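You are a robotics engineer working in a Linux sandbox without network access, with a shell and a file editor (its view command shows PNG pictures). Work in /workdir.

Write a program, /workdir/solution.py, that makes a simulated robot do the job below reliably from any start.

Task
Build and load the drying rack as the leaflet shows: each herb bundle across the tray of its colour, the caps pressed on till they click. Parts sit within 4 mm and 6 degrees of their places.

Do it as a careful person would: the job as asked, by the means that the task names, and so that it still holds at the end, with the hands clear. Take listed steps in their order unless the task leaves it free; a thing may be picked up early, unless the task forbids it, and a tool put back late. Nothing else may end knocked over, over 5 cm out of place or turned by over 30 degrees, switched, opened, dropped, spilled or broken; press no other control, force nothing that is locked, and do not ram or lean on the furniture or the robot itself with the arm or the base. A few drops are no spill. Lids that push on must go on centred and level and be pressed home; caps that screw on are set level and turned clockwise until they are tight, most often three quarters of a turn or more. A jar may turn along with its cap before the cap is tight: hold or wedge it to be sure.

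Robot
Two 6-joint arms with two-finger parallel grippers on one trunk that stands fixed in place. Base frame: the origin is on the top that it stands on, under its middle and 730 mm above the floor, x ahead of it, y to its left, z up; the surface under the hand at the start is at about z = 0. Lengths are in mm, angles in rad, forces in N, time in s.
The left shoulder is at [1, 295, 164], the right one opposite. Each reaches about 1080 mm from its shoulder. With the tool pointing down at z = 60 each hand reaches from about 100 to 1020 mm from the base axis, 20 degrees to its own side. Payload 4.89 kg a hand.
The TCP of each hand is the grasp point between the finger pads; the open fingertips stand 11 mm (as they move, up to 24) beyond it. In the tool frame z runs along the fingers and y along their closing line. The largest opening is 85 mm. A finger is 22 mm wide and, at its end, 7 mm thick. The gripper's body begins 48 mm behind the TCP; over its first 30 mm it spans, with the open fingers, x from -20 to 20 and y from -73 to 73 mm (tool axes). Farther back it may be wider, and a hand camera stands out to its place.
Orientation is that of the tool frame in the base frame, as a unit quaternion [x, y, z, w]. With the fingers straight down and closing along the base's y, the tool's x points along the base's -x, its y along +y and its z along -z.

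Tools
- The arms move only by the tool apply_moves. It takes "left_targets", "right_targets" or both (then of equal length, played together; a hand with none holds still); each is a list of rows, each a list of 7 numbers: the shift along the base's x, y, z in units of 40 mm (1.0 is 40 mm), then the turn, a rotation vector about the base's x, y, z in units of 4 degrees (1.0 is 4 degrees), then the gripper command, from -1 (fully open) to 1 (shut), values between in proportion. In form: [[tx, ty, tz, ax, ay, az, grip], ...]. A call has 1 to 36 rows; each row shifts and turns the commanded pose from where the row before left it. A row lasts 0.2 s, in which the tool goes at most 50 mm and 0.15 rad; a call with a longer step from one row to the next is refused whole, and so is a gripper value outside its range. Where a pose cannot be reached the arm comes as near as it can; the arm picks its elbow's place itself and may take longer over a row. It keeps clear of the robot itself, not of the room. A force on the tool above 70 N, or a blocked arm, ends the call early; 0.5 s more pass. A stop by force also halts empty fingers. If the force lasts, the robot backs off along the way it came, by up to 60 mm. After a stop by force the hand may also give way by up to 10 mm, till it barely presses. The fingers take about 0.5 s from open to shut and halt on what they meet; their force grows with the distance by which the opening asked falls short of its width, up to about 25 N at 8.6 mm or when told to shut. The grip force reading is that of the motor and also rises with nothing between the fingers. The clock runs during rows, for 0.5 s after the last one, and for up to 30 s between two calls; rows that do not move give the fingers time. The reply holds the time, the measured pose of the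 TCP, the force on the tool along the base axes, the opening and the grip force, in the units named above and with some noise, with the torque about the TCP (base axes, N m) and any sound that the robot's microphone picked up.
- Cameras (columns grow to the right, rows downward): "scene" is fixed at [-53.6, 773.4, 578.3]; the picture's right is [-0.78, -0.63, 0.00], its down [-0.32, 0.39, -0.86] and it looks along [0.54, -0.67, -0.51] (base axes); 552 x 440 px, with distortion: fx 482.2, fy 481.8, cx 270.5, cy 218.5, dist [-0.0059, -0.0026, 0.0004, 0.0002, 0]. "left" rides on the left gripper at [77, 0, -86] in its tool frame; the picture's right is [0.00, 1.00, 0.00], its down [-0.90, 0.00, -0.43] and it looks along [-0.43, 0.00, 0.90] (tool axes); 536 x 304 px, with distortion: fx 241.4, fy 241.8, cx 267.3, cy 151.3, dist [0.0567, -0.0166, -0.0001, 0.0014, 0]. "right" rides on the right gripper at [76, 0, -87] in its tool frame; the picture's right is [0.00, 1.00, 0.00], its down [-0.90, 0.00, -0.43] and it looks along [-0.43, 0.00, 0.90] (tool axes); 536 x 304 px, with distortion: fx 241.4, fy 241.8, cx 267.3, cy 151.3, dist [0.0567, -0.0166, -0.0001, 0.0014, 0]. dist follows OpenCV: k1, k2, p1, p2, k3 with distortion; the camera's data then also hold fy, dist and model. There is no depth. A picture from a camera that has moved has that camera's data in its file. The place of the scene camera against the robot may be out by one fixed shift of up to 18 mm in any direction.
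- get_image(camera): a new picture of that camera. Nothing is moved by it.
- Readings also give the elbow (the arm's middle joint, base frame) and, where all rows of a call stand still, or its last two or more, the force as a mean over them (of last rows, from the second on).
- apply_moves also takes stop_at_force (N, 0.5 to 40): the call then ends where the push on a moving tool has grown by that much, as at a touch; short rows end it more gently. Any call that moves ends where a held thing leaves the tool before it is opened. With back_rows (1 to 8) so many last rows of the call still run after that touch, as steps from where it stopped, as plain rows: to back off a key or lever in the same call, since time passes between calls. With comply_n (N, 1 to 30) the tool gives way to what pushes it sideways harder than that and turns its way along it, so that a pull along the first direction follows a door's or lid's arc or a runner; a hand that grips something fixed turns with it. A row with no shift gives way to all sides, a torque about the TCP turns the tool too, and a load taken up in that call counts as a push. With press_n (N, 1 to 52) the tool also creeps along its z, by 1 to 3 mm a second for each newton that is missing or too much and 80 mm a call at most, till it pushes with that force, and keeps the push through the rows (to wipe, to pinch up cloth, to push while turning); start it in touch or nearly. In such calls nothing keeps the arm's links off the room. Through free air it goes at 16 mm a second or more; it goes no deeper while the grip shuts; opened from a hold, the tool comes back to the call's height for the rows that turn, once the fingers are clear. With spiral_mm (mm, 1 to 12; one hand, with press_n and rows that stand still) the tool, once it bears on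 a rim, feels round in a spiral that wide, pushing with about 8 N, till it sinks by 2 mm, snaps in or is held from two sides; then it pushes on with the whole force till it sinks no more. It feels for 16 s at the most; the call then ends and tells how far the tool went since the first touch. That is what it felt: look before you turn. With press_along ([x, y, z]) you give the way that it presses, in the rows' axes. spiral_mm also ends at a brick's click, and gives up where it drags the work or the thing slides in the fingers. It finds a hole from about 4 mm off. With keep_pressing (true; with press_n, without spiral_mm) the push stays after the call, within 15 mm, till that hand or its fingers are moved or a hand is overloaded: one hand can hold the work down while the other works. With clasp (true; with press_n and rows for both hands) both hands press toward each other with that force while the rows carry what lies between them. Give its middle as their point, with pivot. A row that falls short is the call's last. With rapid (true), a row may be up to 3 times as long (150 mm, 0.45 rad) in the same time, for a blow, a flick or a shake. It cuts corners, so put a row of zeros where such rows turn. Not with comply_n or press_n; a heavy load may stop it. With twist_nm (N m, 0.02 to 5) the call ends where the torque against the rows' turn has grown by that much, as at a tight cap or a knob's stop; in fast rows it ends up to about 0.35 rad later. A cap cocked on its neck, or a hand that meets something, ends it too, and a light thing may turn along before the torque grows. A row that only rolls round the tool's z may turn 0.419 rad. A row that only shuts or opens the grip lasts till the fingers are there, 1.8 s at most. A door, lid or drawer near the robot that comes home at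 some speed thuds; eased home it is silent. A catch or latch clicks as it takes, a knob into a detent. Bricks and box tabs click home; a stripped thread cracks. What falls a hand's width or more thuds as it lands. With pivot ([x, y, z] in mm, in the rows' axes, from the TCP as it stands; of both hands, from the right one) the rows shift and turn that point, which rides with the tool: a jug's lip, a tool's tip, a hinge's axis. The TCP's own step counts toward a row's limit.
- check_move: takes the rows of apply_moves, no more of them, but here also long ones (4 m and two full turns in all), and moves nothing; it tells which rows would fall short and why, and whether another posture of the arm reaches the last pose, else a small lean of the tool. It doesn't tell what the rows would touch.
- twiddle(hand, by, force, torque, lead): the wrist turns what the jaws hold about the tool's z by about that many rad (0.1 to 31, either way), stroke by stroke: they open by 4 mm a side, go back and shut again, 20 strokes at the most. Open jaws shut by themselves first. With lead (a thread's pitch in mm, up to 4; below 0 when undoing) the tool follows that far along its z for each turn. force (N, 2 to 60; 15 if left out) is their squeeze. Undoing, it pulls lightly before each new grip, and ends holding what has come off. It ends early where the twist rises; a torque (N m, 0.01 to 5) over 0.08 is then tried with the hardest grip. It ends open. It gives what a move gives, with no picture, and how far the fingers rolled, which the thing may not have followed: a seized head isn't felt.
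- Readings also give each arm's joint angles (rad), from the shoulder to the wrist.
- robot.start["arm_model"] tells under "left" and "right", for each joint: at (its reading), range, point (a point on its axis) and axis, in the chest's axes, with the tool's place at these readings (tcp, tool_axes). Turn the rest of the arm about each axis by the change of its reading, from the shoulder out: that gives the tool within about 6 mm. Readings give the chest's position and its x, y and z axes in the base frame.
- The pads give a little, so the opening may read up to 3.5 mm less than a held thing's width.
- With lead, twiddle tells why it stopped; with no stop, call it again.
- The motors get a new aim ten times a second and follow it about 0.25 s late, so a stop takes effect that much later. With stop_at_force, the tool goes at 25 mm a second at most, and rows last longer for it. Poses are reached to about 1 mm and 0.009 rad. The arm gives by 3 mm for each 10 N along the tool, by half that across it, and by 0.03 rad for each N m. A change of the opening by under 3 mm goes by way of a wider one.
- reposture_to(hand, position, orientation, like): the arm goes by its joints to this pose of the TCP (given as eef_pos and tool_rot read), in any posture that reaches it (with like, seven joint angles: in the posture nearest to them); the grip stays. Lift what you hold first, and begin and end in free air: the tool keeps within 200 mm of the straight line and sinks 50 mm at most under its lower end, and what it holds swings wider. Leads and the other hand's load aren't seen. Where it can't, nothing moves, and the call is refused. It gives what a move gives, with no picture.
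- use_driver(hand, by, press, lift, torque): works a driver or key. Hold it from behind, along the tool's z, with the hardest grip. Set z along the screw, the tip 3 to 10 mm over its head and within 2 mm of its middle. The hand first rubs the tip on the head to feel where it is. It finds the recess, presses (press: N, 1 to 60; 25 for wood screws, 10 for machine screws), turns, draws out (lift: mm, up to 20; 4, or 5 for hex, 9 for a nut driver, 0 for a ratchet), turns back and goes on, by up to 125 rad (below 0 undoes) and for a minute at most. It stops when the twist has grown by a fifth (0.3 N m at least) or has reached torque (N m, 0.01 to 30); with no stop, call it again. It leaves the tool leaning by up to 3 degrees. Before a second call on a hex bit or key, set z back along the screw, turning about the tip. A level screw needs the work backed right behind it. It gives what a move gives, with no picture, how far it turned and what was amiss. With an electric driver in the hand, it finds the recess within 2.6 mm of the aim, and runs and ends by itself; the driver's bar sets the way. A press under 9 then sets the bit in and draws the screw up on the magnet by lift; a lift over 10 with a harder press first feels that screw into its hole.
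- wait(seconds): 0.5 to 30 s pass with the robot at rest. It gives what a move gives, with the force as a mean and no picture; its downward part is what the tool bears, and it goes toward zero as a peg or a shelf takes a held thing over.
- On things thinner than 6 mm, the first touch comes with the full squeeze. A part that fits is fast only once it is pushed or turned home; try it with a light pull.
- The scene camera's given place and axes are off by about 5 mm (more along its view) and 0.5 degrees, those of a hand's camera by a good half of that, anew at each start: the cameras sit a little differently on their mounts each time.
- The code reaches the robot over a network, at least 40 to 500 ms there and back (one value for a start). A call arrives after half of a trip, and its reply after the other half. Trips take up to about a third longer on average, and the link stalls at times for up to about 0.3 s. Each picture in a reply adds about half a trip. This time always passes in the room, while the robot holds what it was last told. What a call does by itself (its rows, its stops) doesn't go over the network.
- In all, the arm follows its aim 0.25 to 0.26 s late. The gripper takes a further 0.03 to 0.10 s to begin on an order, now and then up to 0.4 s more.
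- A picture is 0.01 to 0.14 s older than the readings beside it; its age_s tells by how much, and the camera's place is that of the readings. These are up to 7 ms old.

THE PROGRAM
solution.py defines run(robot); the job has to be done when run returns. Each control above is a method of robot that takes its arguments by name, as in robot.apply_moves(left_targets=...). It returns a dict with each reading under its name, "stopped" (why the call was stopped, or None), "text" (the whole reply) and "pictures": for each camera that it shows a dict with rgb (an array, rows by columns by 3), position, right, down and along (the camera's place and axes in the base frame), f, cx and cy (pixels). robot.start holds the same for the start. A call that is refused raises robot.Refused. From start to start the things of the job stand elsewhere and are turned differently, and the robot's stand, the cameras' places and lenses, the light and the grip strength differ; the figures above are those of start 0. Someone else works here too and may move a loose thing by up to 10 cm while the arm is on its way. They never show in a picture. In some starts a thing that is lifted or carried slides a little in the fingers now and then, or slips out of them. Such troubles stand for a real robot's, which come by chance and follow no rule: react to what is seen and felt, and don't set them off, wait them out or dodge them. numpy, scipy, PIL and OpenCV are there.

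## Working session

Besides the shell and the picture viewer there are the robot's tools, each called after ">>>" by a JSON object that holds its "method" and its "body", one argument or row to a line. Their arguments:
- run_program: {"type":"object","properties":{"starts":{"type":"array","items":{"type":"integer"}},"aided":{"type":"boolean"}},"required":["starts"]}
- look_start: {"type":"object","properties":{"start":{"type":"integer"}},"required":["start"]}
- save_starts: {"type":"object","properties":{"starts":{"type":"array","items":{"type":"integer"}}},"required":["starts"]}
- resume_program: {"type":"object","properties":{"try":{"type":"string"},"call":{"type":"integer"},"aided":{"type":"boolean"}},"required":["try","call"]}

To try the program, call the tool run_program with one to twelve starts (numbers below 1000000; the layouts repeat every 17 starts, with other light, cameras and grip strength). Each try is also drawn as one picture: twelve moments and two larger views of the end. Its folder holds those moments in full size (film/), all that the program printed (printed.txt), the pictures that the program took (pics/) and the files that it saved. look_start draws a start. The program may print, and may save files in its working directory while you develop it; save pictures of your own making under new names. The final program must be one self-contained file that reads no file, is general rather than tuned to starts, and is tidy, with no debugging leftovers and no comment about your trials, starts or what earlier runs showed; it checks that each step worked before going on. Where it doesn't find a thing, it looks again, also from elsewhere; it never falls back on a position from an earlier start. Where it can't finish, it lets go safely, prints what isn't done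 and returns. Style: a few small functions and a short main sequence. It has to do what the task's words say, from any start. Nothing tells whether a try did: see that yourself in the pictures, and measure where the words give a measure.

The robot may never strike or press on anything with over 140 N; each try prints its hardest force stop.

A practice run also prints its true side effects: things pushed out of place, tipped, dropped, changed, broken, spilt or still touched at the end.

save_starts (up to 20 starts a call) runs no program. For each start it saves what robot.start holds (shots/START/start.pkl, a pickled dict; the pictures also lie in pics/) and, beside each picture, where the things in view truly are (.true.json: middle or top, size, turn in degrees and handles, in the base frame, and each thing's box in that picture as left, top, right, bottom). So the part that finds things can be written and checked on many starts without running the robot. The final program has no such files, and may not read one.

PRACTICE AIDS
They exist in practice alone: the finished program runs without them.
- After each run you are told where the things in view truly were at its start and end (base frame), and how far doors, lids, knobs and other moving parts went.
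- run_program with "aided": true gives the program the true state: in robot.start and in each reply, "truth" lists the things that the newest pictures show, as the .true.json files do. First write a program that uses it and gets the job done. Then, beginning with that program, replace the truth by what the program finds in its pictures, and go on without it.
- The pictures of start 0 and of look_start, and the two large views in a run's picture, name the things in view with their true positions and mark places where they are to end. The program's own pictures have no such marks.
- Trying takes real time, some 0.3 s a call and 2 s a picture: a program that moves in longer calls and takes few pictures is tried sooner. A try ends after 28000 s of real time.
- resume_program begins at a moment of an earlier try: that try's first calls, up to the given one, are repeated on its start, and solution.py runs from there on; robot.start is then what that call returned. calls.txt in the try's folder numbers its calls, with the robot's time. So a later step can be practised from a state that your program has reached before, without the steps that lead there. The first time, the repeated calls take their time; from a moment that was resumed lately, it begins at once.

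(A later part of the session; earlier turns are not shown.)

```bash
cd /workdir/dev; cat p3_vision.py p4_body.py
```

```text
# ---------------------------------------------------------------- seeing

BALL = unit(np.array([corner for corner in product((-1., 0, 1), repeat=3) if any(corner)]))


class Picture:
    """A picture of a hand camera, with each pixel's share in the colours of the palette."""

    def __init__(self, data, arm, robot_balls):
        self.arm, self.rgb, self.tool, self.roots = arm, data["rgb"], arm.pose, np.sqrt(np.float32(data["rgb"]))
        self.given = rigid(data["position"], Rotation.from_matrix(np.c_[data["right"], data["down"], data["along"]]))
        self.focus = np.array([data["f"], data.get("fy", data["f"])])
        self.centre, self.dist = np.array([data["cx"], data["cy"]]), np.array(data.get("dist", [0] * 5), float)
        self.robot = np.full(self.rgb.shape[:2], -np.inf, np.float32)
        for ball in robot_balls[norm(robot_balls[:, :3] - self.given[:3, 3], axis=1) > 45]:
            self.paint(self.robot, ball[:3] + BALL * (1.1 * ball[3] + 5 * (arm.width > 80)), np.inf)
        self.robot[:, [0, -1]] = self.robot[[0, -1]] = np.inf
        tones = np.clip(self.relative_tones(), np.float32((-3.5, -1.4, -1.1)), np.float32((.5, 1.6, 1.4)))
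        likeness = np.dstack([np.exp(-.5 * (((tones - mean) / spread) ** 2).sum(2)) / np.prod(spread) ** .5
                              for mean, spread in np.float32(list(PALETTE.values()))])
        self.shares = likeness / (likeness.sum(2, keepdims=True) + 1e-4)
        for colour, included in (("brown", "hole"), ("pale", "white")):
            self.shares[..., COLOURS.index(colour)] += self.shares[..., COLOURS.index(included)]
        # Black is glossy and takes on the hue of the light: all that is dark and near grey counts.
        bright, red, blue = cv2.split(tones)
        margins = (-.3 - bright) / .1, (.32 - abs(red - .04)) / .04, (blue - .13) / .04
        self.shares[..., COLOURS.index("black")] = expit(np.min(margins, 0))

    @property
    def pose(self):
        return self.given @ self.arm.mount

    def relative_tones(self):
        """Brightness, redness and blueness against the table nearby, whose light varies across the picture."""
        red, green, blue = cv2.split(np.log(self.rgb.astype(np.float32) + 4))
        tones = np.dstack([green, red - green + .5 * (blue - green), blue - green])
        small, free = cv2.blur(tones, (4, 4))[2::4, 2::4], self.robot[2::4, 2::4] < 0
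        wood = free & (small[..., 2] < -.33)
        self.arm.wood_reds.extend(small[wood & (small[..., 0] > 4.2)][::50, 1])
        wood &= abs(small[..., 1] - np.median(self.arm.wood_reds)) < .1
        table = usual = np.median(small[wood] if wood.any() else small[free], 0)
        for blur in (40, 20, 12, 9, 8, 8):
            weight = np.dstack([np.exp(-.5 * (((small - table) / np.float32((.22, .05, .11))) ** 2).sum(2)) * free] * 3)
            table = ((cv2.GaussianBlur(weight * small, (0, 0), blur) + .02 * table)
                     / (cv2.GaussianBlur(weight, (0, 0), blur) + .02))
            table = usual + np.clip(table - usual, np.float32((-.7, -.05, -.35)), np.float32((.4, .05, .12)))
        tones -= cv2.resize(table, tones.shape[1::-1])
        tones[..., 1] -= .5 * np.minimum(tones[..., 2] + .5, 0)
        return tones

    def project(self, points):
        """Pixels of points; those behind the camera land far outside the picture."""
        x, y, z = np.moveaxis((points - self.pose[:3, 3]) @ self.pose[:3, :3], -1, 0)
        x, y = x / np.maximum(z, 1), y / np.maximum(z, 1)
        k1, k2, p1, p2, k3 = self.dist
        r = np.minimum(x * x + y * y, 2)
        scale = 1 + r * (k1 + r * (k2 + r * k3)) + 2 * np.clip(p1 * y + p2 * x, -.01, .01)
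        return np.stack([x * scale + p2 * r, y * scale + p1 * r], -1) * self.focus + self.centre

    def rays(self, pixels):
        """Directions of pixels in the camera's own frame."""
        plain = np.float64((pixels - self.centre) / self.focus)
        flat = cv2.undistortPoints(plain[:, None], np.eye(3), self.dist)[:, 0]
        return unit(np.c_[flat, np.ones(len(flat))])

    def index(self, pixels):
        height, width = self.robot.shape
        return np.clip(pixels[..., 1] + .5, 0, height - 1).astype(int), np.clip(pixels[..., 0] + .5, 0, width - 1).astype(int)

    def change_across(self, grid, tint):
        """How fast the colour changes along bunches of lines; given a tint, only where that begins or ends."""
        def change(image):
            profiles = np.mean([cv2.remap(image, lines, None, cv2.INTER_CUBIC) for lines in grid], 0)
            return norm(np.atleast_3d(profiles[:, 6:] - profiles[:, :-6]), axis=2)

        if not tint:
            return change(self.roots)
        mask = cv2.morphologyEx(self.shares[..., tint].sum(2), cv2.MORPH_CLOSE, np.ones((5, 5)))
        return change(self.roots) * change(cv2.GaussianBlur(mask, (0, 0), 1.5)) * 3

    def paint(self, canvas, points, value):
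        ahead = points[(points - self.pose[:3, 3]) @ self.pose[:3, 2] > 8]
        if len(ahead) > 2:
            cv2.fillConvexPoly(canvas, cv2.convexHull(self.project(ahead).round().astype(np.int32)), float(value))

    def cover(self, things):
        """For each pixel, the top of the highest known thing that it shows."""
        canvas = np.full_like(self.robot, -np.inf)
        shapes = [apply(thing.pose, block.points) for thing in things if thing.kind is not CORNER for block in thing.kind.blocks]
        for points in sorted(shapes, key=lambda points: points[:, 2].max()):
            self.paint(canvas, points, points[:, 2].max())
        return np.maximum(canvas, self.robot)


def calibrate(pictures):
    """How a camera really sits on its mount, from spots that several of its pictures share."""
    sift, matcher = cv2.SIFT_create(contrastThreshold=.012), cv2.BFMatcher()
    spots = []
    for picture in pictures:
        keys, codes = sift.detectAndCompute(cv2.cvtColor(picture.rgb, cv2.COLOR_RGB2GRAY), np.uint8(picture.robot < 0))
        pixels = np.array([key.pt for key in keys]) - .25
        spots.append((picture.given, picture.rays(pixels), codes, picture.shares[picture.index(pixels)][:, 0] > .5))
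    pairs = [(a[0], b[0], a[1][best.queryIdx], b[1][best.trainIdx], a[3][best.queryIdx])
             for a, b in combinations(spots, 2) if apart(a[0], b[0])[0] > 50
             for best, second in matcher.knnMatch(a[2], b[2], 2) if best.distance < .75 * second.distance]
    pose_a, pose_b, ray_a, ray_b, on_table = map(np.array, zip(*pairs))

    def misses(values):
        """By how many pixels the two rays of each pair miss each other, and the table."""
        a, b = pose_a @ frame(*values), pose_b @ frame(*values)
        u, v = np.einsum("nij,nj->ni", a[:, :3, :3], ray_a), np.einsum("nij,nj->ni", b[:, :3, :3], ray_b)
        base, normal = (b - a)[:, :3, 3], np.cross(u, v)
        sine = norm(normal, axis=1)
        reach = (np.cross(base, v) * normal).sum(1) / sine ** 2
        scale = pictures[0].focus[0] / np.clip(reach, 100, 600)
        return np.r_[(normal * base).sum(1) / sine * scale, (a[:, 2, 3] + reach * u[:, 2]) * sine * scale]

    values = np.zeros(6)
    for limit, scale in ((9, 1.5), (2.5, .5), (1.2, .3)):
        close = (abs(misses(values)) < limit).reshape(2, -1)
        used = np.r_[close[0], close.all(0) & on_table]
        values = least_squares(lambda v: np.r_[misses(v)[used], v / (12, 12, 12, 1, 1, 1)], values,
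                               loss="cauchy", f_scale=scale).x
    return frame(*values)


class Evidence:
    """What some pictures show of the colours at points that other things do not hide."""

    def __init__(self, pictures, others):
        self.views = [(picture, picture.cover(others)) for picture in pictures]
        self.others = others

    def at(self, points, colours, shown=lambda picture: True):
        votes = seen = 0
        for picture, cover in self.views:
            rows, columns = picture.index(picture.project(points))
            free = (cover[rows, columns] < points[..., 2] - 1) & shown(picture)
            votes, seen = votes + free * picture.shares[rows, columns, colours], seen + free
        return votes / np.maximum(seen, 1), seen > 0

    def score(self, kind, poses):
        """1 for a full match and 0 for none; and the share of the part that is in view."""
        def shown(picture):
            eyes = apply(inv(poses), [picture.pose[:3, 3]])[:, 0]
            cells, which = np.unique((eyes / 50).round() * 50, axis=0, return_inverse=True)
            return np.array([kind.marks_shown(tuple(eye)) for eye in cells])[which]

        if not len(kind.marks):
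            return np.ones((2, len(poses)))
        votes, seen = self.at(apply(poses, kind.marks[:, :3]), kind.marks[:, 3].astype(int), shown)
        on, off = np.maximum(kind.marks[:, 4], 0), np.maximum(-kind.marks[:, 4], 0)
        return votes @ on / np.maximum(seen @ on, .7) - (votes @ off + .02) / (seen @ off + .04), seen @ on

    def shows_shift(self, thing):
        """Whether a part's colours fit clearly better some way beside its supposed place."""
        x, y, _ = lattice((-96, 96), (-96, 96), 0, 6).T
        scores, near = self.score(thing.kind, thing.pose @ frame(x, y))[0], np.hypot(x, y) < 13
        return thing.kind is not CAP and scores[~near].max() > scores[near].max() + .15

    def climb(self, kind, poses, spreads, turn=.7):
        """The best matches near some poses, best first."""
        for spread in spreads:
            best = poses[np.argsort(-self.score(kind, poses)[0])[:25]]
            x, y, yaw = RANDOM.normal(0, spread, (3, 500))
            poses = np.vstack([best, best[RANDOM.integers(len(best), size=500)] @ frame(x, y, 0, turn * yaw)])
        return poses[np.argsort(-self.score(kind, poses)[0])[0]]

    def search(self, kind, xs, ys):
        """The best match for a part on the table within a region."""
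        own = kind.marks[(kind.marks[:, 3] == kind.marks[0, 3]) & (kind.marks[:, 4] > 0)]
        points = lattice(xs, ys, own[:, 2].mean(), 4)
        seeds = points[self.at(points, int(own[0, 3]))[0] > .5]
        for other in self.others:
            seeds = seeds[other.distance(seeds) > 5]
        if not len(seeds):
            return frame(*points[0, :2])
        x, y, _ = RANDOM.choice(seeds, 6000).T
        u, v = RANDOM.choice(own, 6000).T[:2]
        poses = frame(x, y, 0, RANDOM.uniform(-180, 180, 6000)) @ frame(-u, -v)
        turn = min(.7, 70 / np.ptp(kind.marks[:, :2]))
        best = self.climb(kind, poses, (12, 7, 4, 2), turn)
        return self.climb(kind, best @ frame(yaw=(0, 90, 180, 270)), (2, 1), turn)


def balance(bundle, evidence):
    """Centres a bundle, whose outline is ragged, on the patch of its colours: along it by the two ends."""
    x, y = np.meshgrid(np.arange(-57., 58), np.arange(-24., 25))
    for _ in range(6):
        points = apply(bundle.pose, np.dstack([x, y, 0 * x + 14]))
        votes, seen = zip(*(evidence.at(points, colour) for colour in bundle.kind.tint))
        share = np.where(seen[0], sum(votes), (abs(x) < 50) & (abs(y) < 16))
        ground = min(share[abs(y) > 19].mean(), .3)
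        mask = np.pad(np.uint8(cv2.GaussianBlur(share, (0, 0), 1.2) > .5 + ground), 9)
        mask = cv2.morphologyEx(mask, cv2.MORPH_CLOSE, np.ones((7, 9)))[9:-9, 9:-9]
        patch = cv2.moments(cv2.morphologyEx(mask, cv2.MORPH_OPEN, np.ones((7, 7))))
        filled = np.minimum(share[12:-12].mean(0) / .3, 1)
        if patch["m00"]:
            turn = np.degrees(np.arctan2(2 * patch["mu11"], patch["mu20"] - patch["mu02"])) / 2
            bundle.pose = bundle.pose @ frame((filled[-14:] - filled[:14]).sum() / 2, patch["m01"] / patch["m00"] - 24, 0, turn)


def edge_points(thing, picture, solids):
    """Short pieces of a thing's outline that a picture should show: middles and directions."""
    start, end, one, other = thing.kind.edges.swapaxes(0, 1)
    eye = apply(inv(thing.pose), [picture.pose[:3, 3]]) - start
    outline = (eye * one).sum(1) * (eye * other).sum(1) < 0
    counts = np.ceil(norm(end - start, axis=1) / 12).astype(int) * outline
    steps = np.repeat((end - start) / np.maximum(counts, 1)[:, None], counts, 0)
    middles = np.repeat(start, counts, 0) + steps * (np.hstack([np.arange(n) for n in counts]) + .5)[:, None]
    shown = ~solids.hide(picture.pose[:3, 3], apply(thing.pose, middles))
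    return middles[shown], steps[shown]


class Outline:
    """How sharply the colour changes across each piece of a thing's outline, within some pixels of it."""

    def __init__(self, thing, pictures, solids, reach):
        self.offsets, self.pieces, changes, lengths = np.arange(-reach - .25, reach + .3, .25), [], [], []
        across = np.arange(-reach - 1, reach + 1.1, .25)[:, None]
        for picture in pictures:
            middles, steps = edge_points(thing, picture, solids)
            along = picture.project(apply(thing.pose, middles + steps * np.linspace(-.4, .4, 7)[:, None, None]))
            normals = unit((along[-1] - along[0]) @ [[0, 1], [-1, 0]] + 1e-9)
            grid = np.float32(along[:, :, None] + normals[:, None] * across)
            free = (picture.robot[picture.index(grid)] < 0).all(0)
            free = free[:, 6:] & free[:, :-6]
            used = free.mean(1) > (.5 if reach > 4 else .99)
            if used.any():
                changes.append(picture.change_across(grid[:, used], thing.kind.tint) * free[used])
                lengths.append(norm(steps[used], axis=1))
                self.pieces.append((picture, middles[used], normals[used], along[3, used]))
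        change = np.vstack(changes or [self.offsets[None][:0]])
        self.peaks = change * ((change > np.roll(change, 1, 1)) & (change >= np.roll(change, -1, 1)))
        self.peaks[:, [0, -1]] = 0
        self.weights = np.sqrt(np.hstack([[], *lengths]) / 12)

    def shifts(self, pose):
        """By how many pixels each piece would be shifted at another pose."""
        return np.hstack([[], *(((picture.project(apply(pose, middles)) - pixels) * normals).sum(1)
                                for picture, middles, normals, pixels in self.pieces)])

    def support(self, shifts):
        """For each row of shifts, the share of the outline that would then lie on an edge."""
        nearness = np.exp(-.5 * np.subtract.outer(self.offsets, self.offsets) ** 2)
        strength = np.minimum(np.tanh(self.peaks / 3) @ nearness, 1)
        columns = np.clip((shifts - self.offsets[0]) * 4 + .5, 0, len(self.offsets) - 1).astype(int)
        return strength[np.arange(len(strength)), columns] @ self.weights / max(self.weights.sum(), 8)

    def nearest(self):
        """The shift of the likeliest edge at each piece, and how far it can be trusted."""
        strength = self.peaks * np.exp(-(self.offsets / self.offsets[-2]) ** 2)
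        return self.offsets[strength.argmax(1)], np.minimum(strength.max(1) / 2, 1) * self.weights


def fit(thing, pictures, others, freedom=(4, 4, 0, 4, 0, 0), pivot=None, reach=12):
    """Moves a thing's outline onto its edges in the pictures; returns the share of edges that agree.

    freedom: how far it may plausibly shift and turn, in the order of frame(), about a pivot or else its middle.
    """
    start, values = thing.pose, np.zeros(6)
    pivot = frame(*thing.middle) if pivot is None else pivot

    def posed(values):
        return pivot @ frame(*values * freedom) @ inv(pivot) @ start

    for reach in (reach, 3, 2, 1.5):
        outline, base = Outline(thing, pictures, Solids([thing, *others]), reach), values
        slopes = np.array([outline.shifts(posed(base + step)) / .01 for step in np.eye(6) * .01])
        if reach > 4:
            tries = RANDOM.normal(size=(3000, 6)) * RANDOM.uniform(0, 2.5, (3000, 1))
            for spread in (.5, .25, .12, .06):
                tries = tries[np.argsort(.015 * np.log1p((tries ** 2).sum(1)) - outline.support(tries @ slopes))[:60]]
                values, tries = tries[0], np.vstack([tries, np.repeat(tries, 12, 0) + RANDOM.normal(0, spread, (720, 6))])
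        else:
            places, weights = outline.nearest()
            for _ in range(4):
                miss = (values - base) @ slopes - places
                weighted = slopes * weights ** 2 / (1 + (3 * miss / reach) ** 2)
                values = values - np.linalg.solve(weighted @ slopes.T + .5 * np.eye(6), weighted @ miss + .5 * values)
        thing.pose = posed(values)
    return outline.support(outline.shifts(thing.pose))


def surface_points(pictures):
    """Points on what the first picture shows, at the distances where pictures taken beside it agree with it best."""
    def blurred(image, size):
        return cv2.GaussianBlur(image, (0, 0), size)

    def power(image):
        return blurred(cv2.transform(image * image, np.ones((1, 3))), 1.6)

    first, (height, width) = pictures[0], pictures[0].robot.shape
    cells = np.dstack(np.meshgrid(np.arange(3.5, width, 8), np.arange(3.5, height, 8)))
    rays = first.rays(cells.reshape(-1, 2)).reshape(*cells.shape[:2], 3)
    details = [(blurred(each.roots, .6) - blurred(each.roots, 2)) * (each.robot[..., None] < 0) for each in pictures]
    best, reach = np.zeros((2, height, width), np.float32)
    for distance in 1 / np.linspace(1 / 720, 1 / 150, 200):
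        places = [np.float32(each.project(apply(first.pose, rays * distance))) for each in pictures]
        views = [cv2.remap(detail, cv2.resize(pixels, (width, height)), None, cv2.INTER_LINEAR)
                 for detail, pixels in zip(details, places)]
        match = power(sum(views)) / len(views) / (sum(map(power, views)) + .03)
        reach[match > best] = distance
        best = np.maximum(best, match)
    points = apply(first.pose, cv2.resize(rays, (width, height)) * reach[..., None])
    return points[cv2.erode(np.uint8((best > .7) & (points[..., 2] > 5)), np.ones((3, 3))) > 0]


def lay_into(kind, points, rest, freedom):
    """Poses near a rest that put a part's surface on many of some points, each with the share of those."""
    middle = apply(rest, [kind.middle])[0]

    def posed(values):
        return frame(*values.T) @ frame(*-middle) @ rest

    def score(values, slack):
        misses = kind.solids.distance(np.vstack(apply(inv(posed(values)), points)))
        return np.exp(-(misses / slack) ** 2).reshape(len(values), -1).mean(1)

    values = RANDOM.normal(size=(1500, 6)) * (0, 0, 0, 180, 25, 25) * (freedom > 0)
    values[:, :3] = RANDOM.choice(points, 1500) - apply(posed(values), RANDOM.choice(kind.hull, (1500, 1)))[:, 0]
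    if not freedom[2]:
        values[:, 2] = middle[2]
    values = values[np.argsort(-score(values, kind.size / 15 + 3))[:12]]
    for spread in np.geomspace(kind.size / 12, .7, 14):
        tries = np.vstack([[values], values + RANDOM.normal(0, spread / 3, (24, 12, 6)) * freedom])
        tries[..., 4:] = np.clip(tries[..., 4:], -50, 50)
        scores = score(np.vstack(tries), spread + 2.5).reshape(25, 12)
        values = tries[scores.argmax(0), np.arange(12)]
    return zip(posed(values), scores.max(0))


def hollowness(pose, pictures):
    """How much darker than its rim the middle of a cap's underside looks, if the cap has that pose."""
    def brightness(picture, radius):
        return picture.roots[picture.index(picture.project(apply(pose, circle(radius, 0))))].mean()

    facing = [picture for picture in pictures if unit(apply(inv(pose), [picture.pose[:3, 3]]))[0, 2] < -.35]
    return np.mean([1 - brightness(picture, 2) / brightness(picture, 6.5) for picture in facing] or .25)


# ---------------------------------------------------------------- the robot's body

SHOULDER = np.array([60., 420, 164])
JOINT_RANGES = np.array([(-2.9, 2.9), (-1.6, 1.9), (.15, 2.8), (-1.1, 4.7), (.3, 2.85), (-2.98, 2.98)])
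# The arm is covered by balls of these radii, spread evenly over each stretch between two of its stations.
BALL_RADII = ([76] * 3, [66] * 3, [62] * 10, [64] * 3, [50] * 8 + [58], [50] * 3, [50] * 3, [48] * 3)
BALL_PLACES = np.vstack([np.linspace(a, b, len(radii)) for a, b, radii in zip(np.eye(9), np.eye(9)[1:], BALL_RADII)])


def cross(a, b):
    return np.array([a[1] * b[2] - a[2] * b[1], a[2] * b[0] - a[0] * b[2], a[0] * b[1] - a[1] * b[0]])


@cache
def hand_balls(opening):
    tip, y = fingertip(opening), opening / 2
    finger = [(x, y + 7, tip - back, 7.5) for x in (-5, 5) for back in (7, 17, 27, 36)]
    finger += [(0, y + 17, tip - 46, 16), (0, 40 + y / 3, -48, 20), (0, 50, -70, 23), (0, 18, -70, 24)]
    rest = [(0, 0, -105, 42), (0, 0, -145, 44), (77, 0, -90, 28), (48, 0, -105, 24), (-42, 0, -95, 24)]
    return np.vstack([finger, np.multiply(finger, (1, -1, 1, 1)), rest])


def posture(sign, tool, opening):
    """How far (rad) an arm stays within its joints' ranges, and the balls that cover it from its base out."""
    mirror = np.array([1, sign, 1])
    x, z = tool[:3, 0] * mirror, tool[:3, 2] * mirror
    wrist = tool[:3, 3] * mirror - 242.1 * z
    way = wrist - SHOULDER
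    pan = -np.arctan2(way[1], way[0]) - np.arcsin(min(134 / norm(way[:2]), 1))
    out, side = np.array([np.cos(pan), -np.sin(pan), 0]), np.array([np.sin(pan), np.cos(pan), 0])
    link = unit(cross(z, side))
    far, high = (way - 100 * link) @ out, (way - 100 * link)[2]
    bend = np.arccos(np.clip((far ** 2 + high ** 2 - 425 ** 2 - 392 ** 2) / (2 * 425 * 392), -1, 1))
    lift = np.arctan2(far, high) - np.arctan2(392 * np.sin(bend), 425 + 392 * np.cos(bend))
    angles = np.array([pan, lift, bend, lift + bend - np.arctan2(-link[2], link @ out),
                       np.arccos(-z @ side), np.arctan2(x @ cross(z, link), -x @ link)])
    slack = min(*(angles - JOINT_RANGES[:, 0]), *(JOINT_RANGES[:, 1] - angles), norm(way[:2]) / 140 - 1)
    elbow = SHOULDER + 425 * (np.sin(lift) * out + (0, 0, np.cos(lift)))
    stations = [SHOULDER - (0, 0, 164), SHOULDER, SHOULDER - 138 * side, elbow - 138 * side, elbow - 8 * side,
                wrist - 100 * link + 130 * side, wrist - 110 * link, wrist + 12 * link, wrist + 70 * z]
    hand = hand_balls(round(opening))
    centres = np.vstack([BALL_PLACES @ stations * mirror, apply(tool, hand[:, :3])])
    return slack, np.column_stack([centres, np.hstack([*BALL_RADII, hand[:, 3]])])


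def gap(balls, others):
    return (cdist(balls[:, :3], others[:, :3]) - balls[:, 3:] - others[:, 3]).min()
```

```bash
cd /workdir/dev; cat p5_move.py p6_scene.py
```

```text
# ---------------------------------------------------------------- moving

HOVER = 70


def between(start, end, share):
    shift, turn = difference(start, end)
    return rigid(start[:3, 3] + share * shift,
                 Rotation.from_rotvec(share * turn, degrees=True) * Rotation.from_matrix(start[:3, :3]))


def line(start, end, step=40, swing=7):
    """Poses along a straight way, without its start."""
    count = int(np.ceil(max(*np.divide(apart(start, end), (step, swing)), 1)))
    return list(between(start, end, np.arange(1, count + 1)[:, None] / count))


def arc(sign, start, end, long_way):
    """Poses along a swing round an arm's base; a load that is level at both ends stays level."""
    *_, z, w = Rotation.from_matrix(end[:3, :3] @ start[:3, :3].T).as_quat(canonical=True)
    twist = np.degrees(2 * np.arctan2(z, w))
    twist -= long_way * np.copysign(360, twist)
    base = frame(*SHOULDER[:2] * (1, sign))
    a, b = inv(base) @ start, inv(base) @ end
    first, last = (np.degrees(np.arctan2(pose[1, 3], pose[0, 3])) for pose in (a, b))
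    shift, lean = difference(frame(yaw=-first) @ a, frame(yaw=-last) @ b)[0], difference(a, frame(yaw=-twist) @ b)[1]
    length = norm(shift) + np.radians(abs(last - first)) * max(norm(a[:2, 3]), norm(b[:2, 3]))
    shares = np.linspace(0, 1, int(max(length / 40, (abs(twist) + norm(lean)) / 7)) + 2)[1:]
    places = apply(frame(yaw=shares * (last - first)), [a[:3, 3]])[:, 0] + (
        apply(frame(yaw=first + shares * (last - first)), [shift])[:, 0] * shares[:, None])
    turns = (Rotation.from_euler("z", shares[:, None] * twist, degrees=True)
             * Rotation.from_rotvec(shares[:, None] * lean, degrees=True) * Rotation.from_matrix(a[:3, :3]))
    return list(base @ rigid(places, turns))


def home(sign):
    return frame(400, 440 * sign, 380) @ DOWN


def viewpoint(target, distance, yaw, slant, step=(0, 0)):
    """The tool's pose from which its camera looks at a point, or a step beside it, slanting from the vertical."""
    return frame(*target, yaw, -slant) @ frame(*step, distance) @ DOWN @ inv(frame(77, 0, -86, pitch=-25.5))


def approach(tool):
    """The empty hand's last poses on its way to a hold: it comes from above and then along its fingers."""
    return [raised(tool @ frame(z=-45), HOVER - 45), tool @ frame(z=-32), tool]


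class Arm:
    """One arm with its hand, its camera and what it holds; aim is the commanded pose, pose the measured one."""

    def __init__(self, robot, side):
        self.robot, self.side, self.sign = robot, side, 1 if side == "left" else -1
        self.mount, self.wood_reds, self.opening, self.sounds = np.eye(4), [0], 85, []
        self.load = self.hold = self.grasp = self.origin = None
        self.read(robot.start)
        self.aim = self.pose

    def read(self, reply):
        self.pose = rigid(reply[self.side + "_eef_pos"], Rotation.from_quat(reply[self.side + "_tool_rot"]))
        self.width, self.force = reply[self.side + "_gripper_width"], np.array(reply[self.side + "_ft_force"])
        self.sounds += re.findall(r"\b(snap|click|pop)\b", "".join(re.findall("heard:.*", reply["text"])))
        if self.load:
            self.load.pose = self.pose @ self.grasp
        return reply

    def balls(self):
        return posture(self.sign, self.pose, self.width)[1]

    def rows(self, poses):
        return {self.side + "_targets": [[*map(float, shift / 40), *map(float, turn / 4), float(1 - self.opening / 42.5)]
                                         for shift, turn in map(difference, [self.aim, *poses], poses)]}

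    def follow(self, poses, **options):
        """Runs through poses, until the robot stops; the aim is then drawn towards what was measured."""
        for first in range(0, len(poses), 36):
            way = poses[first:first + 36]
            reply = self.read(self.robot.apply_moves(**self.rows(way), **options))
            if reply["stopped"]:
                passed = [pose for a, b in zip([self.aim, *way], way) for pose in line(a, b, .25)]
                way = [min(passed, key=lambda pose: norm((pose - self.pose)[:3] * (100, 100, 100, 1)))]
            shift, turn = apart(way[-1], self.pose)
            self.aim = between(way[-1], self.pose, 1 if shift > 4 or turn > 1 else .3)
            if self.load and self.width < self.hold.width / 2:
                fallen, self.load = self.load, None
                fallen.lose(doubts=2)
                raise Failed(f"the {fallen.kind.name} slipped out of the fingers")
            if reply["stopped"]:
                break
        return reply

    def move(self, poses):
        """Goes along a free way and eases to rest."""
        reply = self.follow(poses[:-1] + line([self.aim, *poses][-2], poses[-1], 12) + poses[-1:])
        if reply["stopped"] or apart(self.pose, poses[-1])[0] > 15:
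            raise Failed(f"the {self.side} arm did not get through: {reply['stopped']}")

    def settle(self, pose):
        for _ in range(4):
            self.move(line(self.aim, pose))
            if np.less(apart(self.pose, pose), (.8, .35)).all():
                return

    def lift(self, height):
        self.move(line(self.aim, raised(self.aim, height), 20))

    def touch(self, pose, force):
        """Goes gently towards a pose; tells whether something was met on the way."""
        return bool(self.follow(line(self.aim, pose, 4), stop_at_force=force)["stopped"])

    def grip(self, opening):
        if opening != self.opening:
            self.opening = opening
            self.follow([self.aim])


class Space:
    """Where an arm, with a given opening and load, stays clear of everything."""

    def __init__(self, arm, opening, things, other=None, load=None, grasp=None):
        self.sign, self.opening, self.solids = arm.sign, opening, Solids(things)
        self.other = other.balls() if other else posture(-arm.sign, home(-arm.sign), 85)[1]
        self.cargo = apply(grasp, load.kind.hull) if load else None

    def room(self, tool):
        slack, balls = posture(self.sign, tool, self.opening)
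        if slack < 0 or gap(balls[28:], balls[:16]) < 25:
            return -np.inf
        moving = balls[3:]
        to_things = self.solids.distance(moving[:, :3]) - moving[:, 3] - np.where(moving[:, 3] > 45, 10, 0)
        rooms = [3 + 150 * slack, to_things.min(), (moving[:, 2] - moving[:, 3]).min() + 4, gap(moving, self.other) - 25]
        if self.cargo is not None:
            cargo = apply(tool, self.cargo)
            rooms += [self.solids.distance(cargo).min(), cargo[:, 2].min() + 4,
                      gap(np.c_[cargo, 0 * cargo[:, 0]], np.vstack([balls[2:25], self.other[2:]])) - 20]
        return min(rooms)

    def room_along(self, stops):
        return min(self.room(pose) for a, b in zip(stops, stops[1:]) for pose in [a, *line(a, b, 25)])

    def routes(self, start, end, attempts):
        """Free ways up, across and down: plain ones first, then by random stops. Only their ends may be snug."""
        snug = [min(3, self.room(pose) - 1) for pose in (start, end)]

        def free(pose):
            ways = [np.hypot(*(pose - other)[:2, 3]) + apart(pose, other)[1] for other in (start, end)]
            return self.room(pose) >= min(18 if attempt < 300 else 10, *(snug + np.divide(ways, 15)))

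        for attempt in range(attempts * (snug[1] > -5)):
            level = max(start[2, 3], end[2, 3]) + 40 * (attempt // 2)
            rises = (level - start[2, 3], level - end[2, 3]) if attempt < 14 else RANDOM.choice((0, 0, 30, 60, 90, 200), 2)
            stops = [raised(start, rises[0]), raised(end, rises[1])]
            if attempt >= 30 and attempt % 3:
                x, y, z, yaw = RANDOM.uniform((250, -150, 100, -180), (520, 450, 480, 180))
                stops.insert(1, frame(x, self.sign * y, z, yaw) @ frame(*-start[:3, 3]) @ start)
            across = [pose for a, b in zip(stops, stops[1:])
                      for pose in arc(self.sign, a, b, attempt % 2 if attempt < 30 else RANDOM.integers(2))]
            route = line(start, stops[0]) + across + line(stops[-1], end)
            if all(map(free, stops + route[::5] + route)):
                yield route


# ---------------------------------------------------------------- the scene

class Scene:
    """The arms, and what is known of the things on the table."""

    def __init__(self, robot):
        self.robot, self.arms, self.mirages = robot, [Arm(robot, "right"), Arm(robot, "left")], []
        self.corner, self.leaflet, self.foot = Thing(CORNER), Thing(LEAFLET), Thing(FOOT)
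        self.things = [Thing(CAMERA_POLE, np.eye(4)), self.corner, self.leaflet,
                       *map(Thing, [*TRAYS.values(), *BUNDLES.values()]), self.foot,
                       *map(Thing, [RAIL, RAIL, HOLDER, CAP, CAP, CAP, CAP])]

    def the(self, kind):
        """A part of this kind that is still to be built in."""
        for thing in self.besides():
            if thing.kind is kind and not thing.built:
                return thing
        raise Failed(f"the {kind.name} was not found")

    def besides(self, *things):
        return [thing for thing in self.things if thing.pose is not None and thing not in things]

    def built(self):
        return [thing for thing in self.things if thing.built]

    def lost(self):
        return [thing for thing in self.things if thing.pose is None]

    def on_table(self):
        """The loose parts that lie about, and do not stand in the holder or sit in the rack."""
        return [thing for thing in self.besides(self.foot, *self.built(), *(arm.load for arm in self.arms))
                if thing.kind.loose and (thing.pose[2, 3] < 40 and len(thing.kind.marks) or not thing.upright)]

    def other(self, arm):
        return self.arms[self.arms.index(arm) - 1]

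    def forget(self, thing):
        """Gives up a part's place; a dark spot that passed for a cap is left out of the next searches."""
        self.mirages += [copy(thing)] * (thing.kind is CAP)
        thing.lose(doubts=1)

    def table(self):
        x, y = self.corner.pose[:2, 3]
        return (40, x - 8), (y + 8, y + 1192)

    # Getting about and taking pictures

    def travel(self, arm, goal, pace=45):
        space = Space(arm, arm.opening, self.besides(arm.load), self.other(arm), arm.load, arm.grasp)
        for route in islice(space.routes(arm.aim, goal, 2000), 25):
            outline = route[::-(len(route) // 36 + 1)][::-1]
            if "fall short" not in self.robot.check_move(**arm.rows(outline))["text"]:
                return arm.move([pose for a, b in zip([arm.aim, *route], route) for pose in line(a, b, pace, pace / 4)])
        raise Failed(f"the {arm.side} arm has no free way")

    def park(self, arm):
        if apart(arm.pose, home(arm.sign))[0] > 15:
            self.travel(arm, home(arm.sign))

    def go(self, arm, goal, pace=45):
        self.park(self.other(arm))
        self.travel(arm, goal, pace)

    def ease_up(self, arm):
        """Raises a hand a little if there is room, and no further than to a touch."""
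        space, above = Space(arm, arm.opening, self.besides(arm.load), None, arm.load, arm.grasp), raised(arm.aim, 30)
        if space.room(above) > min(space.room(arm.aim) - 3, 0):
            arm.touch(above, 8)

    def picture(self, arm):
        data = self.robot.get_image(camera=arm.side)["pictures"][arm.side]
        return Picture(data, arm, np.vstack([each.balls() for each in self.arms]))

    def view(self, arm, pose):
        arm.grip(85)
        self.go(arm, pose)
        return self.picture(arm)

    def overview(self, arms, swing=0):
        """Pictures from above of each arm's half of the table."""
        stations = ((500, 400, 0), (380, 430, -80), (420, 200, -80), (280, 120, -150))
        return [picture for arm in arms for x, y, yaw in stations
                for picture in self.look_at((x, y * arm.sign, 0), (yaw + swing) * arm.sign, 450, (0,), [arm])]

    def look_at(self, point, yaw, distance, slants, arms=None, steps=((0, 0),)):
        """Pictures of a point from about that direction, by the first arm that has room; none if there is no room."""
        for arm in arms or self.arms[::-1 if point[1] > 0 else 1]:
            space = Space(arm, 85, self.besides())
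            for slant, more, swing in product(slants, (0, 70), (0, -30, 30)):
                poses = [viewpoint(point, distance + more, yaw + swing, slant, step) for step in steps]
                if all(space.room(pose) > 20 for pose in poses):
                    return [self.view(arm, pose) for pose in poses]
        return []

    def look_round(self, point, distance, slants):
        return [picture for yaw in (0, 90, 180, 270) for picture in self.look_at(point, yaw, distance, slants)]

    # Finding things

    def confirm(self, thing, pictures, expected):
        """Refines a thing's pose, and tells whether its edges and colours show it there."""
        kind, others, edges = thing.kind, self.besides(thing), .3
        if kind in BUNDLES.values():
            trays = [other for other in others if other.kind in TRAYS.values()]
            others = [other for other in others if other not in trays]
            balance(thing, Evidence(pictures, others))
            if thing.pose[2, 3] < 8:
                in_tray = any(tray.distance([thing.middle * (1, 1, .2)]) < 0 for tray in trays)
                thing.pose = frame(*thing.middle[:2], BUNDLE_SEAT[2, 3] * in_tray, heading(thing.pose))
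        else:
            edges = fit(thing, pictures, others, reach=12 if expected else 5)
        if not len(kind.marks):
            return edges > .35
        evidence = Evidence(pictures, others)
        (colours,), (seen,) = evidence.score(kind, thing.pose[None])
        if expected:
            return colours + edges > .55 and not evidence.shows_shift(thing)
        return min(colours, seen - .1) > (1.2 - edges if kind is CAP else .4)

    def find(self, thing, pictures):
        """Checks a thing's place, or searches the table for it if that is unknown; tells whether it was found."""
        known, rejected = thing.pose, []
        if known is not None and self.confirm(thing, pictures, True):
            return True
        while known is None and len(rejected) < 4 and len(thing.kind.marks) and pictures:
            evidence = Evidence(pictures, self.besides(thing) + self.mirages + rejected)
            thing.pose = evidence.search(thing.kind, *self.table())
            if self.confirm(thing, pictures, False):
                return True
            rejected.append(copy(thing))
        thing.pose = known
        return False

    def strange_points(self, centre, size):
        """Points round a place that stand above the table and belong to no known thing, and the pictures of them."""
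        steps = ((0, 0), (50, 0), (0, 60), (-50, 0), (0, -60))
        target = np.minimum(centre, (np.inf, np.inf, max(size / 3, centre[2] - 150)))
        groups = [self.look_at(target, yaw, 300 + size / 2, (25, 10), steps=steps) for yaw in (0, 120, 240)]
        points = np.vstack([np.empty((0, 3))] + [surface_points(pictures) for pictures in groups if pictures])
        points = np.unique((points[norm((points - centre)[:, :2], axis=1) < 170 + size / 2] / 3).round() * 3, axis=0)
        return RANDOM.permutation(points[Solids(self.besides()).distance(points) > 7])[:300], sum(groups, [])

    def find_fallen(self, thing):
        """Finds a part however it lies near where it was last seen: roughly by its bulk, then by its edges."""
        kind, others = thing.kind, self.besides(thing)
        points, pictures = self.strange_points(thing.last_seen, kind.size)
        if len(points) < 15:
            return False
        turn = 450 / kind.size
        lean = 0 if kind is CAP or kind in BUNDLES.values() else turn
        freedoms = np.array([(3, 3, 0, turn, 0, 0), (3, 3, 3, turn, lean, lean)])
        poses, shares, freedoms = map(np.array, zip(*((pose, share, freedom) for rest in kind.rests for freedom in freedoms
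                                                      for pose, share in lay_into(kind, points, rest, freedom))))
        colours = np.minimum(Evidence(pictures, others).score(kind, poses)[0], .2 if kind is CAP else 1)
        merits = shares / shares.max() + colours + .1 * (freedoms[:, 2] == 0)
        thing.pose = poses[merits.argmax()]
        pictures = self.look_round(thing.middle, 150 + kind.size / 2, (40, 25, 10)) or pictures
        if kind not in BUNDLES.values():
            trials = [(Thing(kind, pose), merit, freedom) for pose, merit, freedom in zip(poses, merits, freedoms)
                      if merit > merits.max() - .35]
            ratings = [fit(trial, pictures, others, freedom) + .5 * merit for trial, merit, freedom in trials]
            thing.pose = trials[np.argmax(ratings)][0].pose
        if kind is CAP:
            thing.pose = max(thing.pose, thing.pose @ frame(z=18, pitch=180), key=lambda pose: hollowness(pose, pictures))
        if self.confirm(thing, pictures, True):
            thing.doubts = 0
        else:
            thing.pose = None
        return thing.pose is not None

    def find_again(self, thing, pictures):
        """Searches for a part that was seen before, in some pictures and from all sides of its last place."""
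        if (thing.doubts > 1 or not len(thing.kind.marks)) and self.find_fallen(thing):
            return
        if self.find(thing, pictures) or self.find(thing, self.look_round(thing.last_seen, 330, (25, 10))):
            if thing.doubts < 2:
                thing.doubts = 0
                return
            upright = thing.pose
            thing.lose()
            if not self.find_fallen(thing):
                thing.pose = upright

    def find_stored(self, holder, pictures):
        """Adds the parts that stand in the holder; the sign's outline tells best which way round that is."""
        def stored(pose):
            return [Thing(kind, pose @ place) for kind, place in STORED]

        def agreement(pose):
            *ladders, sign = stored(pose)
            return fit(sign, pictures, [Thing(HOLDER, pose), *ladders, *self.besides(holder)], (1, 1, 0, 1, 0, 0), reach=5)

        holder.pose = max(holder.pose @ frame(yaw=(0, 180)), key=agreement)
        self.things += stored(holder.pose)

    def find_lost(self, pictures):
        """Searches for all things whose place is unknown, with more pictures from elsewhere if need be."""
        for swing in (0, 40, -20, 80):
            if swing and self.lost():
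                pictures = self.overview(self.arms, swing)
                self.mirages = self.mirages[:0 if swing == 80 else None]
            for thing in self.lost():
                if thing.last_seen is not None:
                    self.find_again(thing, pictures)
                elif self.find(thing, pictures) and thing.kind is HOLDER:
                    self.find_stored(thing, pictures)

    def find_furniture(self, pictures):
        x, y, _ = lattice((650, 850), (-850, -450), 0, 6).T
        self.corner.pose = Evidence(pictures, self.besides()).climb(CORNER, frame(x, y), (4, 2, 1), turn=.1)
        x, y, _ = apply(self.corner.pose, lattice((-330, -150), (250, 950), 0, 8)).T
        guesses, evidence = frame(x, y, 0, RANDOM.uniform(-10, 10, len(x))), Evidence(pictures, self.besides(self.leaflet))
        self.leaflet.pose = evidence.climb(LEAFLET, guesses, (12, 7, 4, 2, 1), turn=.3)

    def find_front(self, pictures):
        """Turns the foot's pose so that the face with the label is its front."""
        def brownness(pose):
            def faces(picture):
                _, y, z = apply(inv(pose), [picture.pose[:3, 3]])[0]
                return -58 - y > .3 * z

            label = apply(pose, lattice((-28, 28), -58, (14, 18), 4))
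            votes, seen = Evidence(pictures, self.besides(self.foot)).at(label, COLOURS.index("brown"), faces)
            return np.where(seen, votes, .6).mean()

        self.foot.pose = min((self.foot.pose @ frame(yaw=yaw) for yaw in (0, 180)), key=brownness)

    def survey(self):
        """Finds everything from above, then looks closely all round the foot, which also tunes the cameras."""
        for arm in self.arms:
            arm.lift(380 - arm.pose[2, 3])
        taken = {arm: self.overview([arm]) for arm in self.arms}
        for arm in self.arms:
            arm.mount = calibrate(taken[arm])
        self.find_furniture(sum(taken.values(), []))
        self.find_lost(sum(taken.values(), []))
        for kind in FOOT, HOLDER:
            self.the(kind)
        for arm in self.arms[::-1]:
            for face in self.foot.pose @ frame(0, 0, 16, (0, 90, 180, 270)) @ frame(-50):
                taken[arm] += self.look_at(face[:3, 3], heading(face), 230, (35, 20, 5), [arm])
            arm.mount = calibrate(taken[arm])
        fit(self.foot, sum(taken.values(), []), self.besides(self.foot))
        self.find_front(sum(taken.values(), []))

    def survey_again(self):
        """Checks where the rack and the loose parts are, and finds those that are elsewhere now."""
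        for thing in self.besides(self.foot, *self.built()):
            if thing.doubts > 1:
                thing.lose()
        pictures = self.overview(self.arms)
        for thing in self.lost():
            if thing.doubts > 1:
                self.find_fallen(thing)
        self.find_rack(pictures)
        for thing in self.on_table():
            _, (seen,) = Evidence(pictures, self.besides(thing)).score(thing.kind, thing.pose[None])
            if thing.upright and seen > .6 and not self.find(thing, pictures):
                thing.lose()
        self.find_lost(pictures)

    def move_rack(self, pose):
        shift = pose @ inv(self.foot.pose)
        for thing in {self.foot, *self.built()}:
            thing.pose = shift @ thing.pose

    def measure_rack(self, pictures, *guesses):
        """Moves all that is built to where pictures show it, near its place or a guess; tells whether they do."""
        parts = [(inv(self.foot.pose) @ thing.pose, thing.kind) for thing in dict.fromkeys([self.foot, *self.built()])
                 if thing.kind not in BUNDLES.values()]
        shape = Kind("rack", [block.moved(place) for place, kind in parts for block in kind.blocks],
                     lines=[moved_edges(edges, place) for place, kind in parts for edges in kind.lines])
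        racks = [Thing(shape, pose) for pose in (self.foot.pose, *guesses)]
        shares = [fit(rack, pictures, self.besides(self.foot, *self.built()), (2, 2, 0, 2, 0, 0)) for rack in racks]
        if max(shares) > .33:
            self.move_rack(racks[np.argmax(shares)].pose)
        return max(shares) > .33

    def find_rack(self, pictures):
        """Follows the rack if it has been shifted as a whole."""
        found = Evidence(pictures, self.besides(self.foot, *self.built())).search(FOOT, *self.table())
        self.measure_rack(pictures, min(found, found @ frame(yaw=180), key=lambda pose: apart(pose, self.foot.pose)[1]))
```

```bash
cd /workdir/dev; cat p7_hand.py
```

```text
# ---------------------------------------------------------------- planning

@dataclass
class Plan:
    """Which arm takes a part by which hold, from where, and the part's last poses on the way to its place."""
    arm: Arm
    hold: Hold
    start: np.ndarray
    way: np.ndarray


def from_above(pose):
    return np.array([raised(pose, HOVER), pose])


def options(arms, kind, holds, starts, ways, things):
    """Plans for bringing a part from one of some starts along one of some ways, the most comfortable first."""
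    space = cache(lambda arm, opening: Space(arm, opening, things))
    starts, ways = np.reshape(starts, (-1, 4, 4)), [way @ frame(yaw=turn) for way in ways for turn in kind.turns]
    ends = np.array([way[-1] for way in ways])

    def tightness(arm, hold, way):
        stops = [*way @ hold.pose, *approach(way[-1] @ hold.pose)[1::-1]]
        if space(arm, hold.opening).room(stops[-3]) < 1 or space(arm, 85).room(stops[-1]) < 1:
            return np.inf
        room = space(arm, hold.opening).room_along(stops)
        return 100 / (2 + min(room, 15)) - 100 / 17 if room >= 1 else np.inf

    def stretch(poses):
        return np.array([abs(norm(poses[:, :2, 3] - SHOULDER[:2] * (1, arm.sign), axis=1) - 400) / 40 for arm in arms])

    costs = (np.array([hold.cost for hold in holds])[:, None, None] - starts[:, :3, 0] @ ends[:, :3, 0].T
             + stretch(starts)[:, None, :, None] + stretch(ends)[:, None, None])
    taken, placed = set(), set()
    while costs.min(initial=np.inf) < np.inf:
        arm, hold, start, way = np.unravel_index(costs.argmin(), costs.shape)
        if (arm, hold, start) not in taken and (len(starts) == 1 or (arm, hold, way) in placed):
            taken.add((arm, hold, start))
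            costs[arm, hold, start] += tightness(arms[arm], holds[hold], from_above(starts[start]))
        elif (arm, hold, way) not in placed:
            placed.add((arm, hold, way))
            costs[arm, hold, :, way] += tightness(arms[arm], holds[hold], ways[way])
        else:
            costs[(arm, hold, start, way) if len(starts) == 1 else np.s_[:, :, start]] = np.inf
            yield Plan(arms[arm], holds[hold], starts[start], ways[way])


def passable(plan, kind, things):
    """Whether the arm has a way to a plan's start, across with the part, and back."""
    arm, tool = plan.arm, plan.hold.pose
    empty, loaded = Space(arm, 85, things), Space(arm, plan.hold.width, things, None, Thing(kind), inv(tool))
    legs = ((loaded, raised(plan.start, HOVER) @ tool, plan.way[0] @ tool),
            (empty, home(arm.sign), approach(plan.start @ tool)[0]), (empty, approach(plan.way[-1] @ tool)[0], home(arm.sign)))
    return all(next(space.routes(a, b, 120), None) for space, a, b in legs)


def choose(scene, thing, ways, rough=False, ignored=()):
    """The best plan for a part as it lies, or None."""
    things = scene.besides(thing, *ignored)
    plans = islice(options(scene.arms, thing.kind, thing.holds(rough), [thing.pose], ways, things), 8)
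    return next((plan for plan in plans if passable(plan, thing.kind, things)), None)


def reachable(scene, thing, things, rough=False):
    return any(options(scene.arms, thing.kind, thing.holds(rough), [thing.pose], [from_above(thing.pose)], things))


def off_base(kind, pose):
    """The shift that takes a part out from under the rim of the nearer arm's base."""
    ways = apply(pose, kind.hull)[:, :2] - SHOULDER[:2] * (1, np.sign(pose[1, 3]))
    return unit(ways.mean(0)) * max(110 - norm(ways, axis=1).min(), 0)


def free_spots(scene, thing, near, avoid=()):
    """Places on the table with room for a thing, the nearest to a point first; a fallen thing may stay lying."""
    (_, far), (right, left) = scene.table()
    x, y, yaw = RANDOM.uniform((150, right + 100, -180), (far - 100, left - 100, 180), (4000, 3)).T
    rests = RANDOM.choice(thing.kind.rests[:1 if thing.upright else None], 4000)
    solids = Solids([*scene.besides(thing), *avoid])
    for pose in (frame(x, y, 0, yaw) @ rests)[np.argsort(np.hypot(x - near[0], y - near[1]))]:
        if solids.distance(apply(pose, thing.kind.hull)).min() > 20 and not off_base(thing.kind, pose).any():
            yield pose


# ---------------------------------------------------------------- handling

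def withdraw(arm):
    """Opens the fingers just enough and takes them away from a part."""
    arm.load = None
    arm.grip(arm.hold.opening)
    above, back, _ = approach(arm.aim)
    arm.move(line(arm.aim, back, 20) + line(back, above, 20))


def close_on(arm, thing, hold):
    _, back, take = approach(thing.pose @ hold.pose)
    arm.hold = hold
    arm.grip(hold.opening)
    arm.settle(back)
    if not arm.touch(take, 5) or apart(arm.pose, take)[0] < 3:
        arm.settle(take)
        arm.grip(0)
        if abs(arm.width - hold.width) < 4:
            arm.load, arm.grasp, arm.origin = thing, inv(hold.pose), thing.pose
            return
    withdraw(arm)
    thing.doubts += 1
    raise Failed(f"the fingers did not get the {thing.kind.name}")


def grasp(scene, thing, plan):
    """Looks at a part from close by, closes the fingers on it, and looks whether they have it at the right spot.

    A poor look does not count against a part that was missed before, only to be found again in the same place.
    """
    arm, sure = plan.arm, thing.last_seen is not None and norm(thing.middle - thing.last_seen) < 5
    arm.hold = plan.hold
    if scene.find(thing, [scene.view(arm, approach(thing.pose @ plan.hold.pose)[0])]) or sure:
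        close_on(arm, thing, plan.hold)
        if sure or thing.kind in TRAYS.values() or not Evidence([scene.picture(arm)], scene.besides(thing)).shows_shift(thing):
            return
        withdraw(arm)
    if thing is not scene.foot:
        scene.forget(thing)
    raise Failed(f"the {thing.kind.name} is not where it was")


def carry(scene, thing, plan, pace=45):
    """Picks a part up and takes it to the start of its way."""
    grasp(scene, thing, plan)
    arm, aside = plan.arm, frame(*off_base(thing.kind, thing.pose))
    arm.origin, low = aside @ thing.pose, raised(arm.aim, 8)
    arm.move([low, *line(low, aside @ low, 8), *line(aside @ low, raised(aside @ arm.aim, HOVER), min(pace, 20))])
    scene.go(arm, plan.way[0] @ plan.hold.pose, pace)


def release(arm, pose):
    """Lets go of a part that has come to rest at a pose."""
    arm.load.pose = pose
    withdraw(arm)


def measure_load(scene, arm, picture):
    """Finds how a part lies in the fingers, which let it slide between them only."""
    fit(arm.load, [picture], scene.besides(arm.load), (2.5, .3, 2.5, .2, 3, .2), arm.pose)
    arm.grasp = inv(arm.pose) @ arm.load.pose


def bring(arm, pose):
    arm.settle(pose @ inv(arm.grasp))


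def push(arm, pose, force):
    """Takes a carried part gently towards a pose; tells whether it met something."""
    return arm.touch(pose @ inv(arm.grasp), force)


def lower(arm, goal):
    """Lowers a carried part until it rests; a firmer push levels one that hangs askew."""
    bring(arm, raised(goal, 30))
    for force in 3, 6, 10:
        push(arm, raised(goal, -2), force)
        if arm.load.pose[2, 3] < goal[2, 3] + 10:
            return
    raise Failed(f"something is under the {arm.load.kind.name}")


def shift(scene, thing, spots):
    """Moves a thing to an easy one among the first of some spots."""
    spots = islice(spots, 300)
    while ways := [from_above(spot) for spot in islice(spots, 6)]:
        if plan := choose(scene, thing, ways, rough=True):
            carry(scene, thing, plan)
            lower(plan.arm, plan.way[-1])
            return release(plan.arm, plan.way[-1])
    raise Failed(f"the {thing.kind.name} cannot be moved aside")


def free_up(scene, thing):
    """Moves a loose neighbour away if that keeps the fingers from a part."""
    neighbours = sorted(scene.on_table(), key=lambda other: norm(other.middle - thing.middle))[:4]
    for other in neighbours:
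        if choose(scene, thing, [from_above(thing.pose)], rough=True, ignored=[other]):
            if other is not thing:
                shift(scene, other, free_spots(scene, other, other.middle, [Thing(HOLDER, frame(*thing.middle[:2]))]))
            return
    scene.forget(thing)
    raise Failed(f"the {thing.kind.name} is out of reach")


def plan_for(scene, thing, ways, suits=lambda spot: True):
    """A plan for a part. If there is none as it lies, the part is first put on a suitable spot."""
    for _ in range(3):
        if suits(thing.pose) and (plan := choose(scene, thing, ways)):
            return plan
        if thing in scene.on_table():
            free_up(scene, thing)
            things, spots = scene.besides(thing), free_spots(scene, thing, (thing.middle + ways[0][0, :3, 3]) / 2)
            plans = options(scene.arms, thing.kind, thing.holds(), list(islice(spots, 500 // len(ways))), ways, things)
            shift(scene, thing, (plan.start for plan in plans if suits(plan.start) and passable(plan, thing.kind, things)))
    thing.doubts += 1
    raise Failed(f"there is no way for the {thing.kind.name}")


def put_back(scene, arm):
    """Returns a part to where it was taken from, or else lowers it where it is."""
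    thing = arm.load
    thing.doubts += 1
    try:
        for _ in range(2):
            scene.ease_up(arm)
        scene.go(arm, raised(arm.origin, HOVER) @ inv(arm.grasp), 14)
        lower(arm, arm.origin)
        release(arm, arm.origin)
    except Failed:
        if arm.load:
            arm.touch(raised(arm.aim, -apply(thing.pose, thing.kind.hull)[:, 2].min()), 3)
            thing.doubts += 1
            withdraw(arm)


def free_hands(scene):
    for arm in scene.arms:
        if arm.load:
            put_back(scene, arm)
        if arm.pose[2, 3] < 300:
            scene.ease_up(arm)
```

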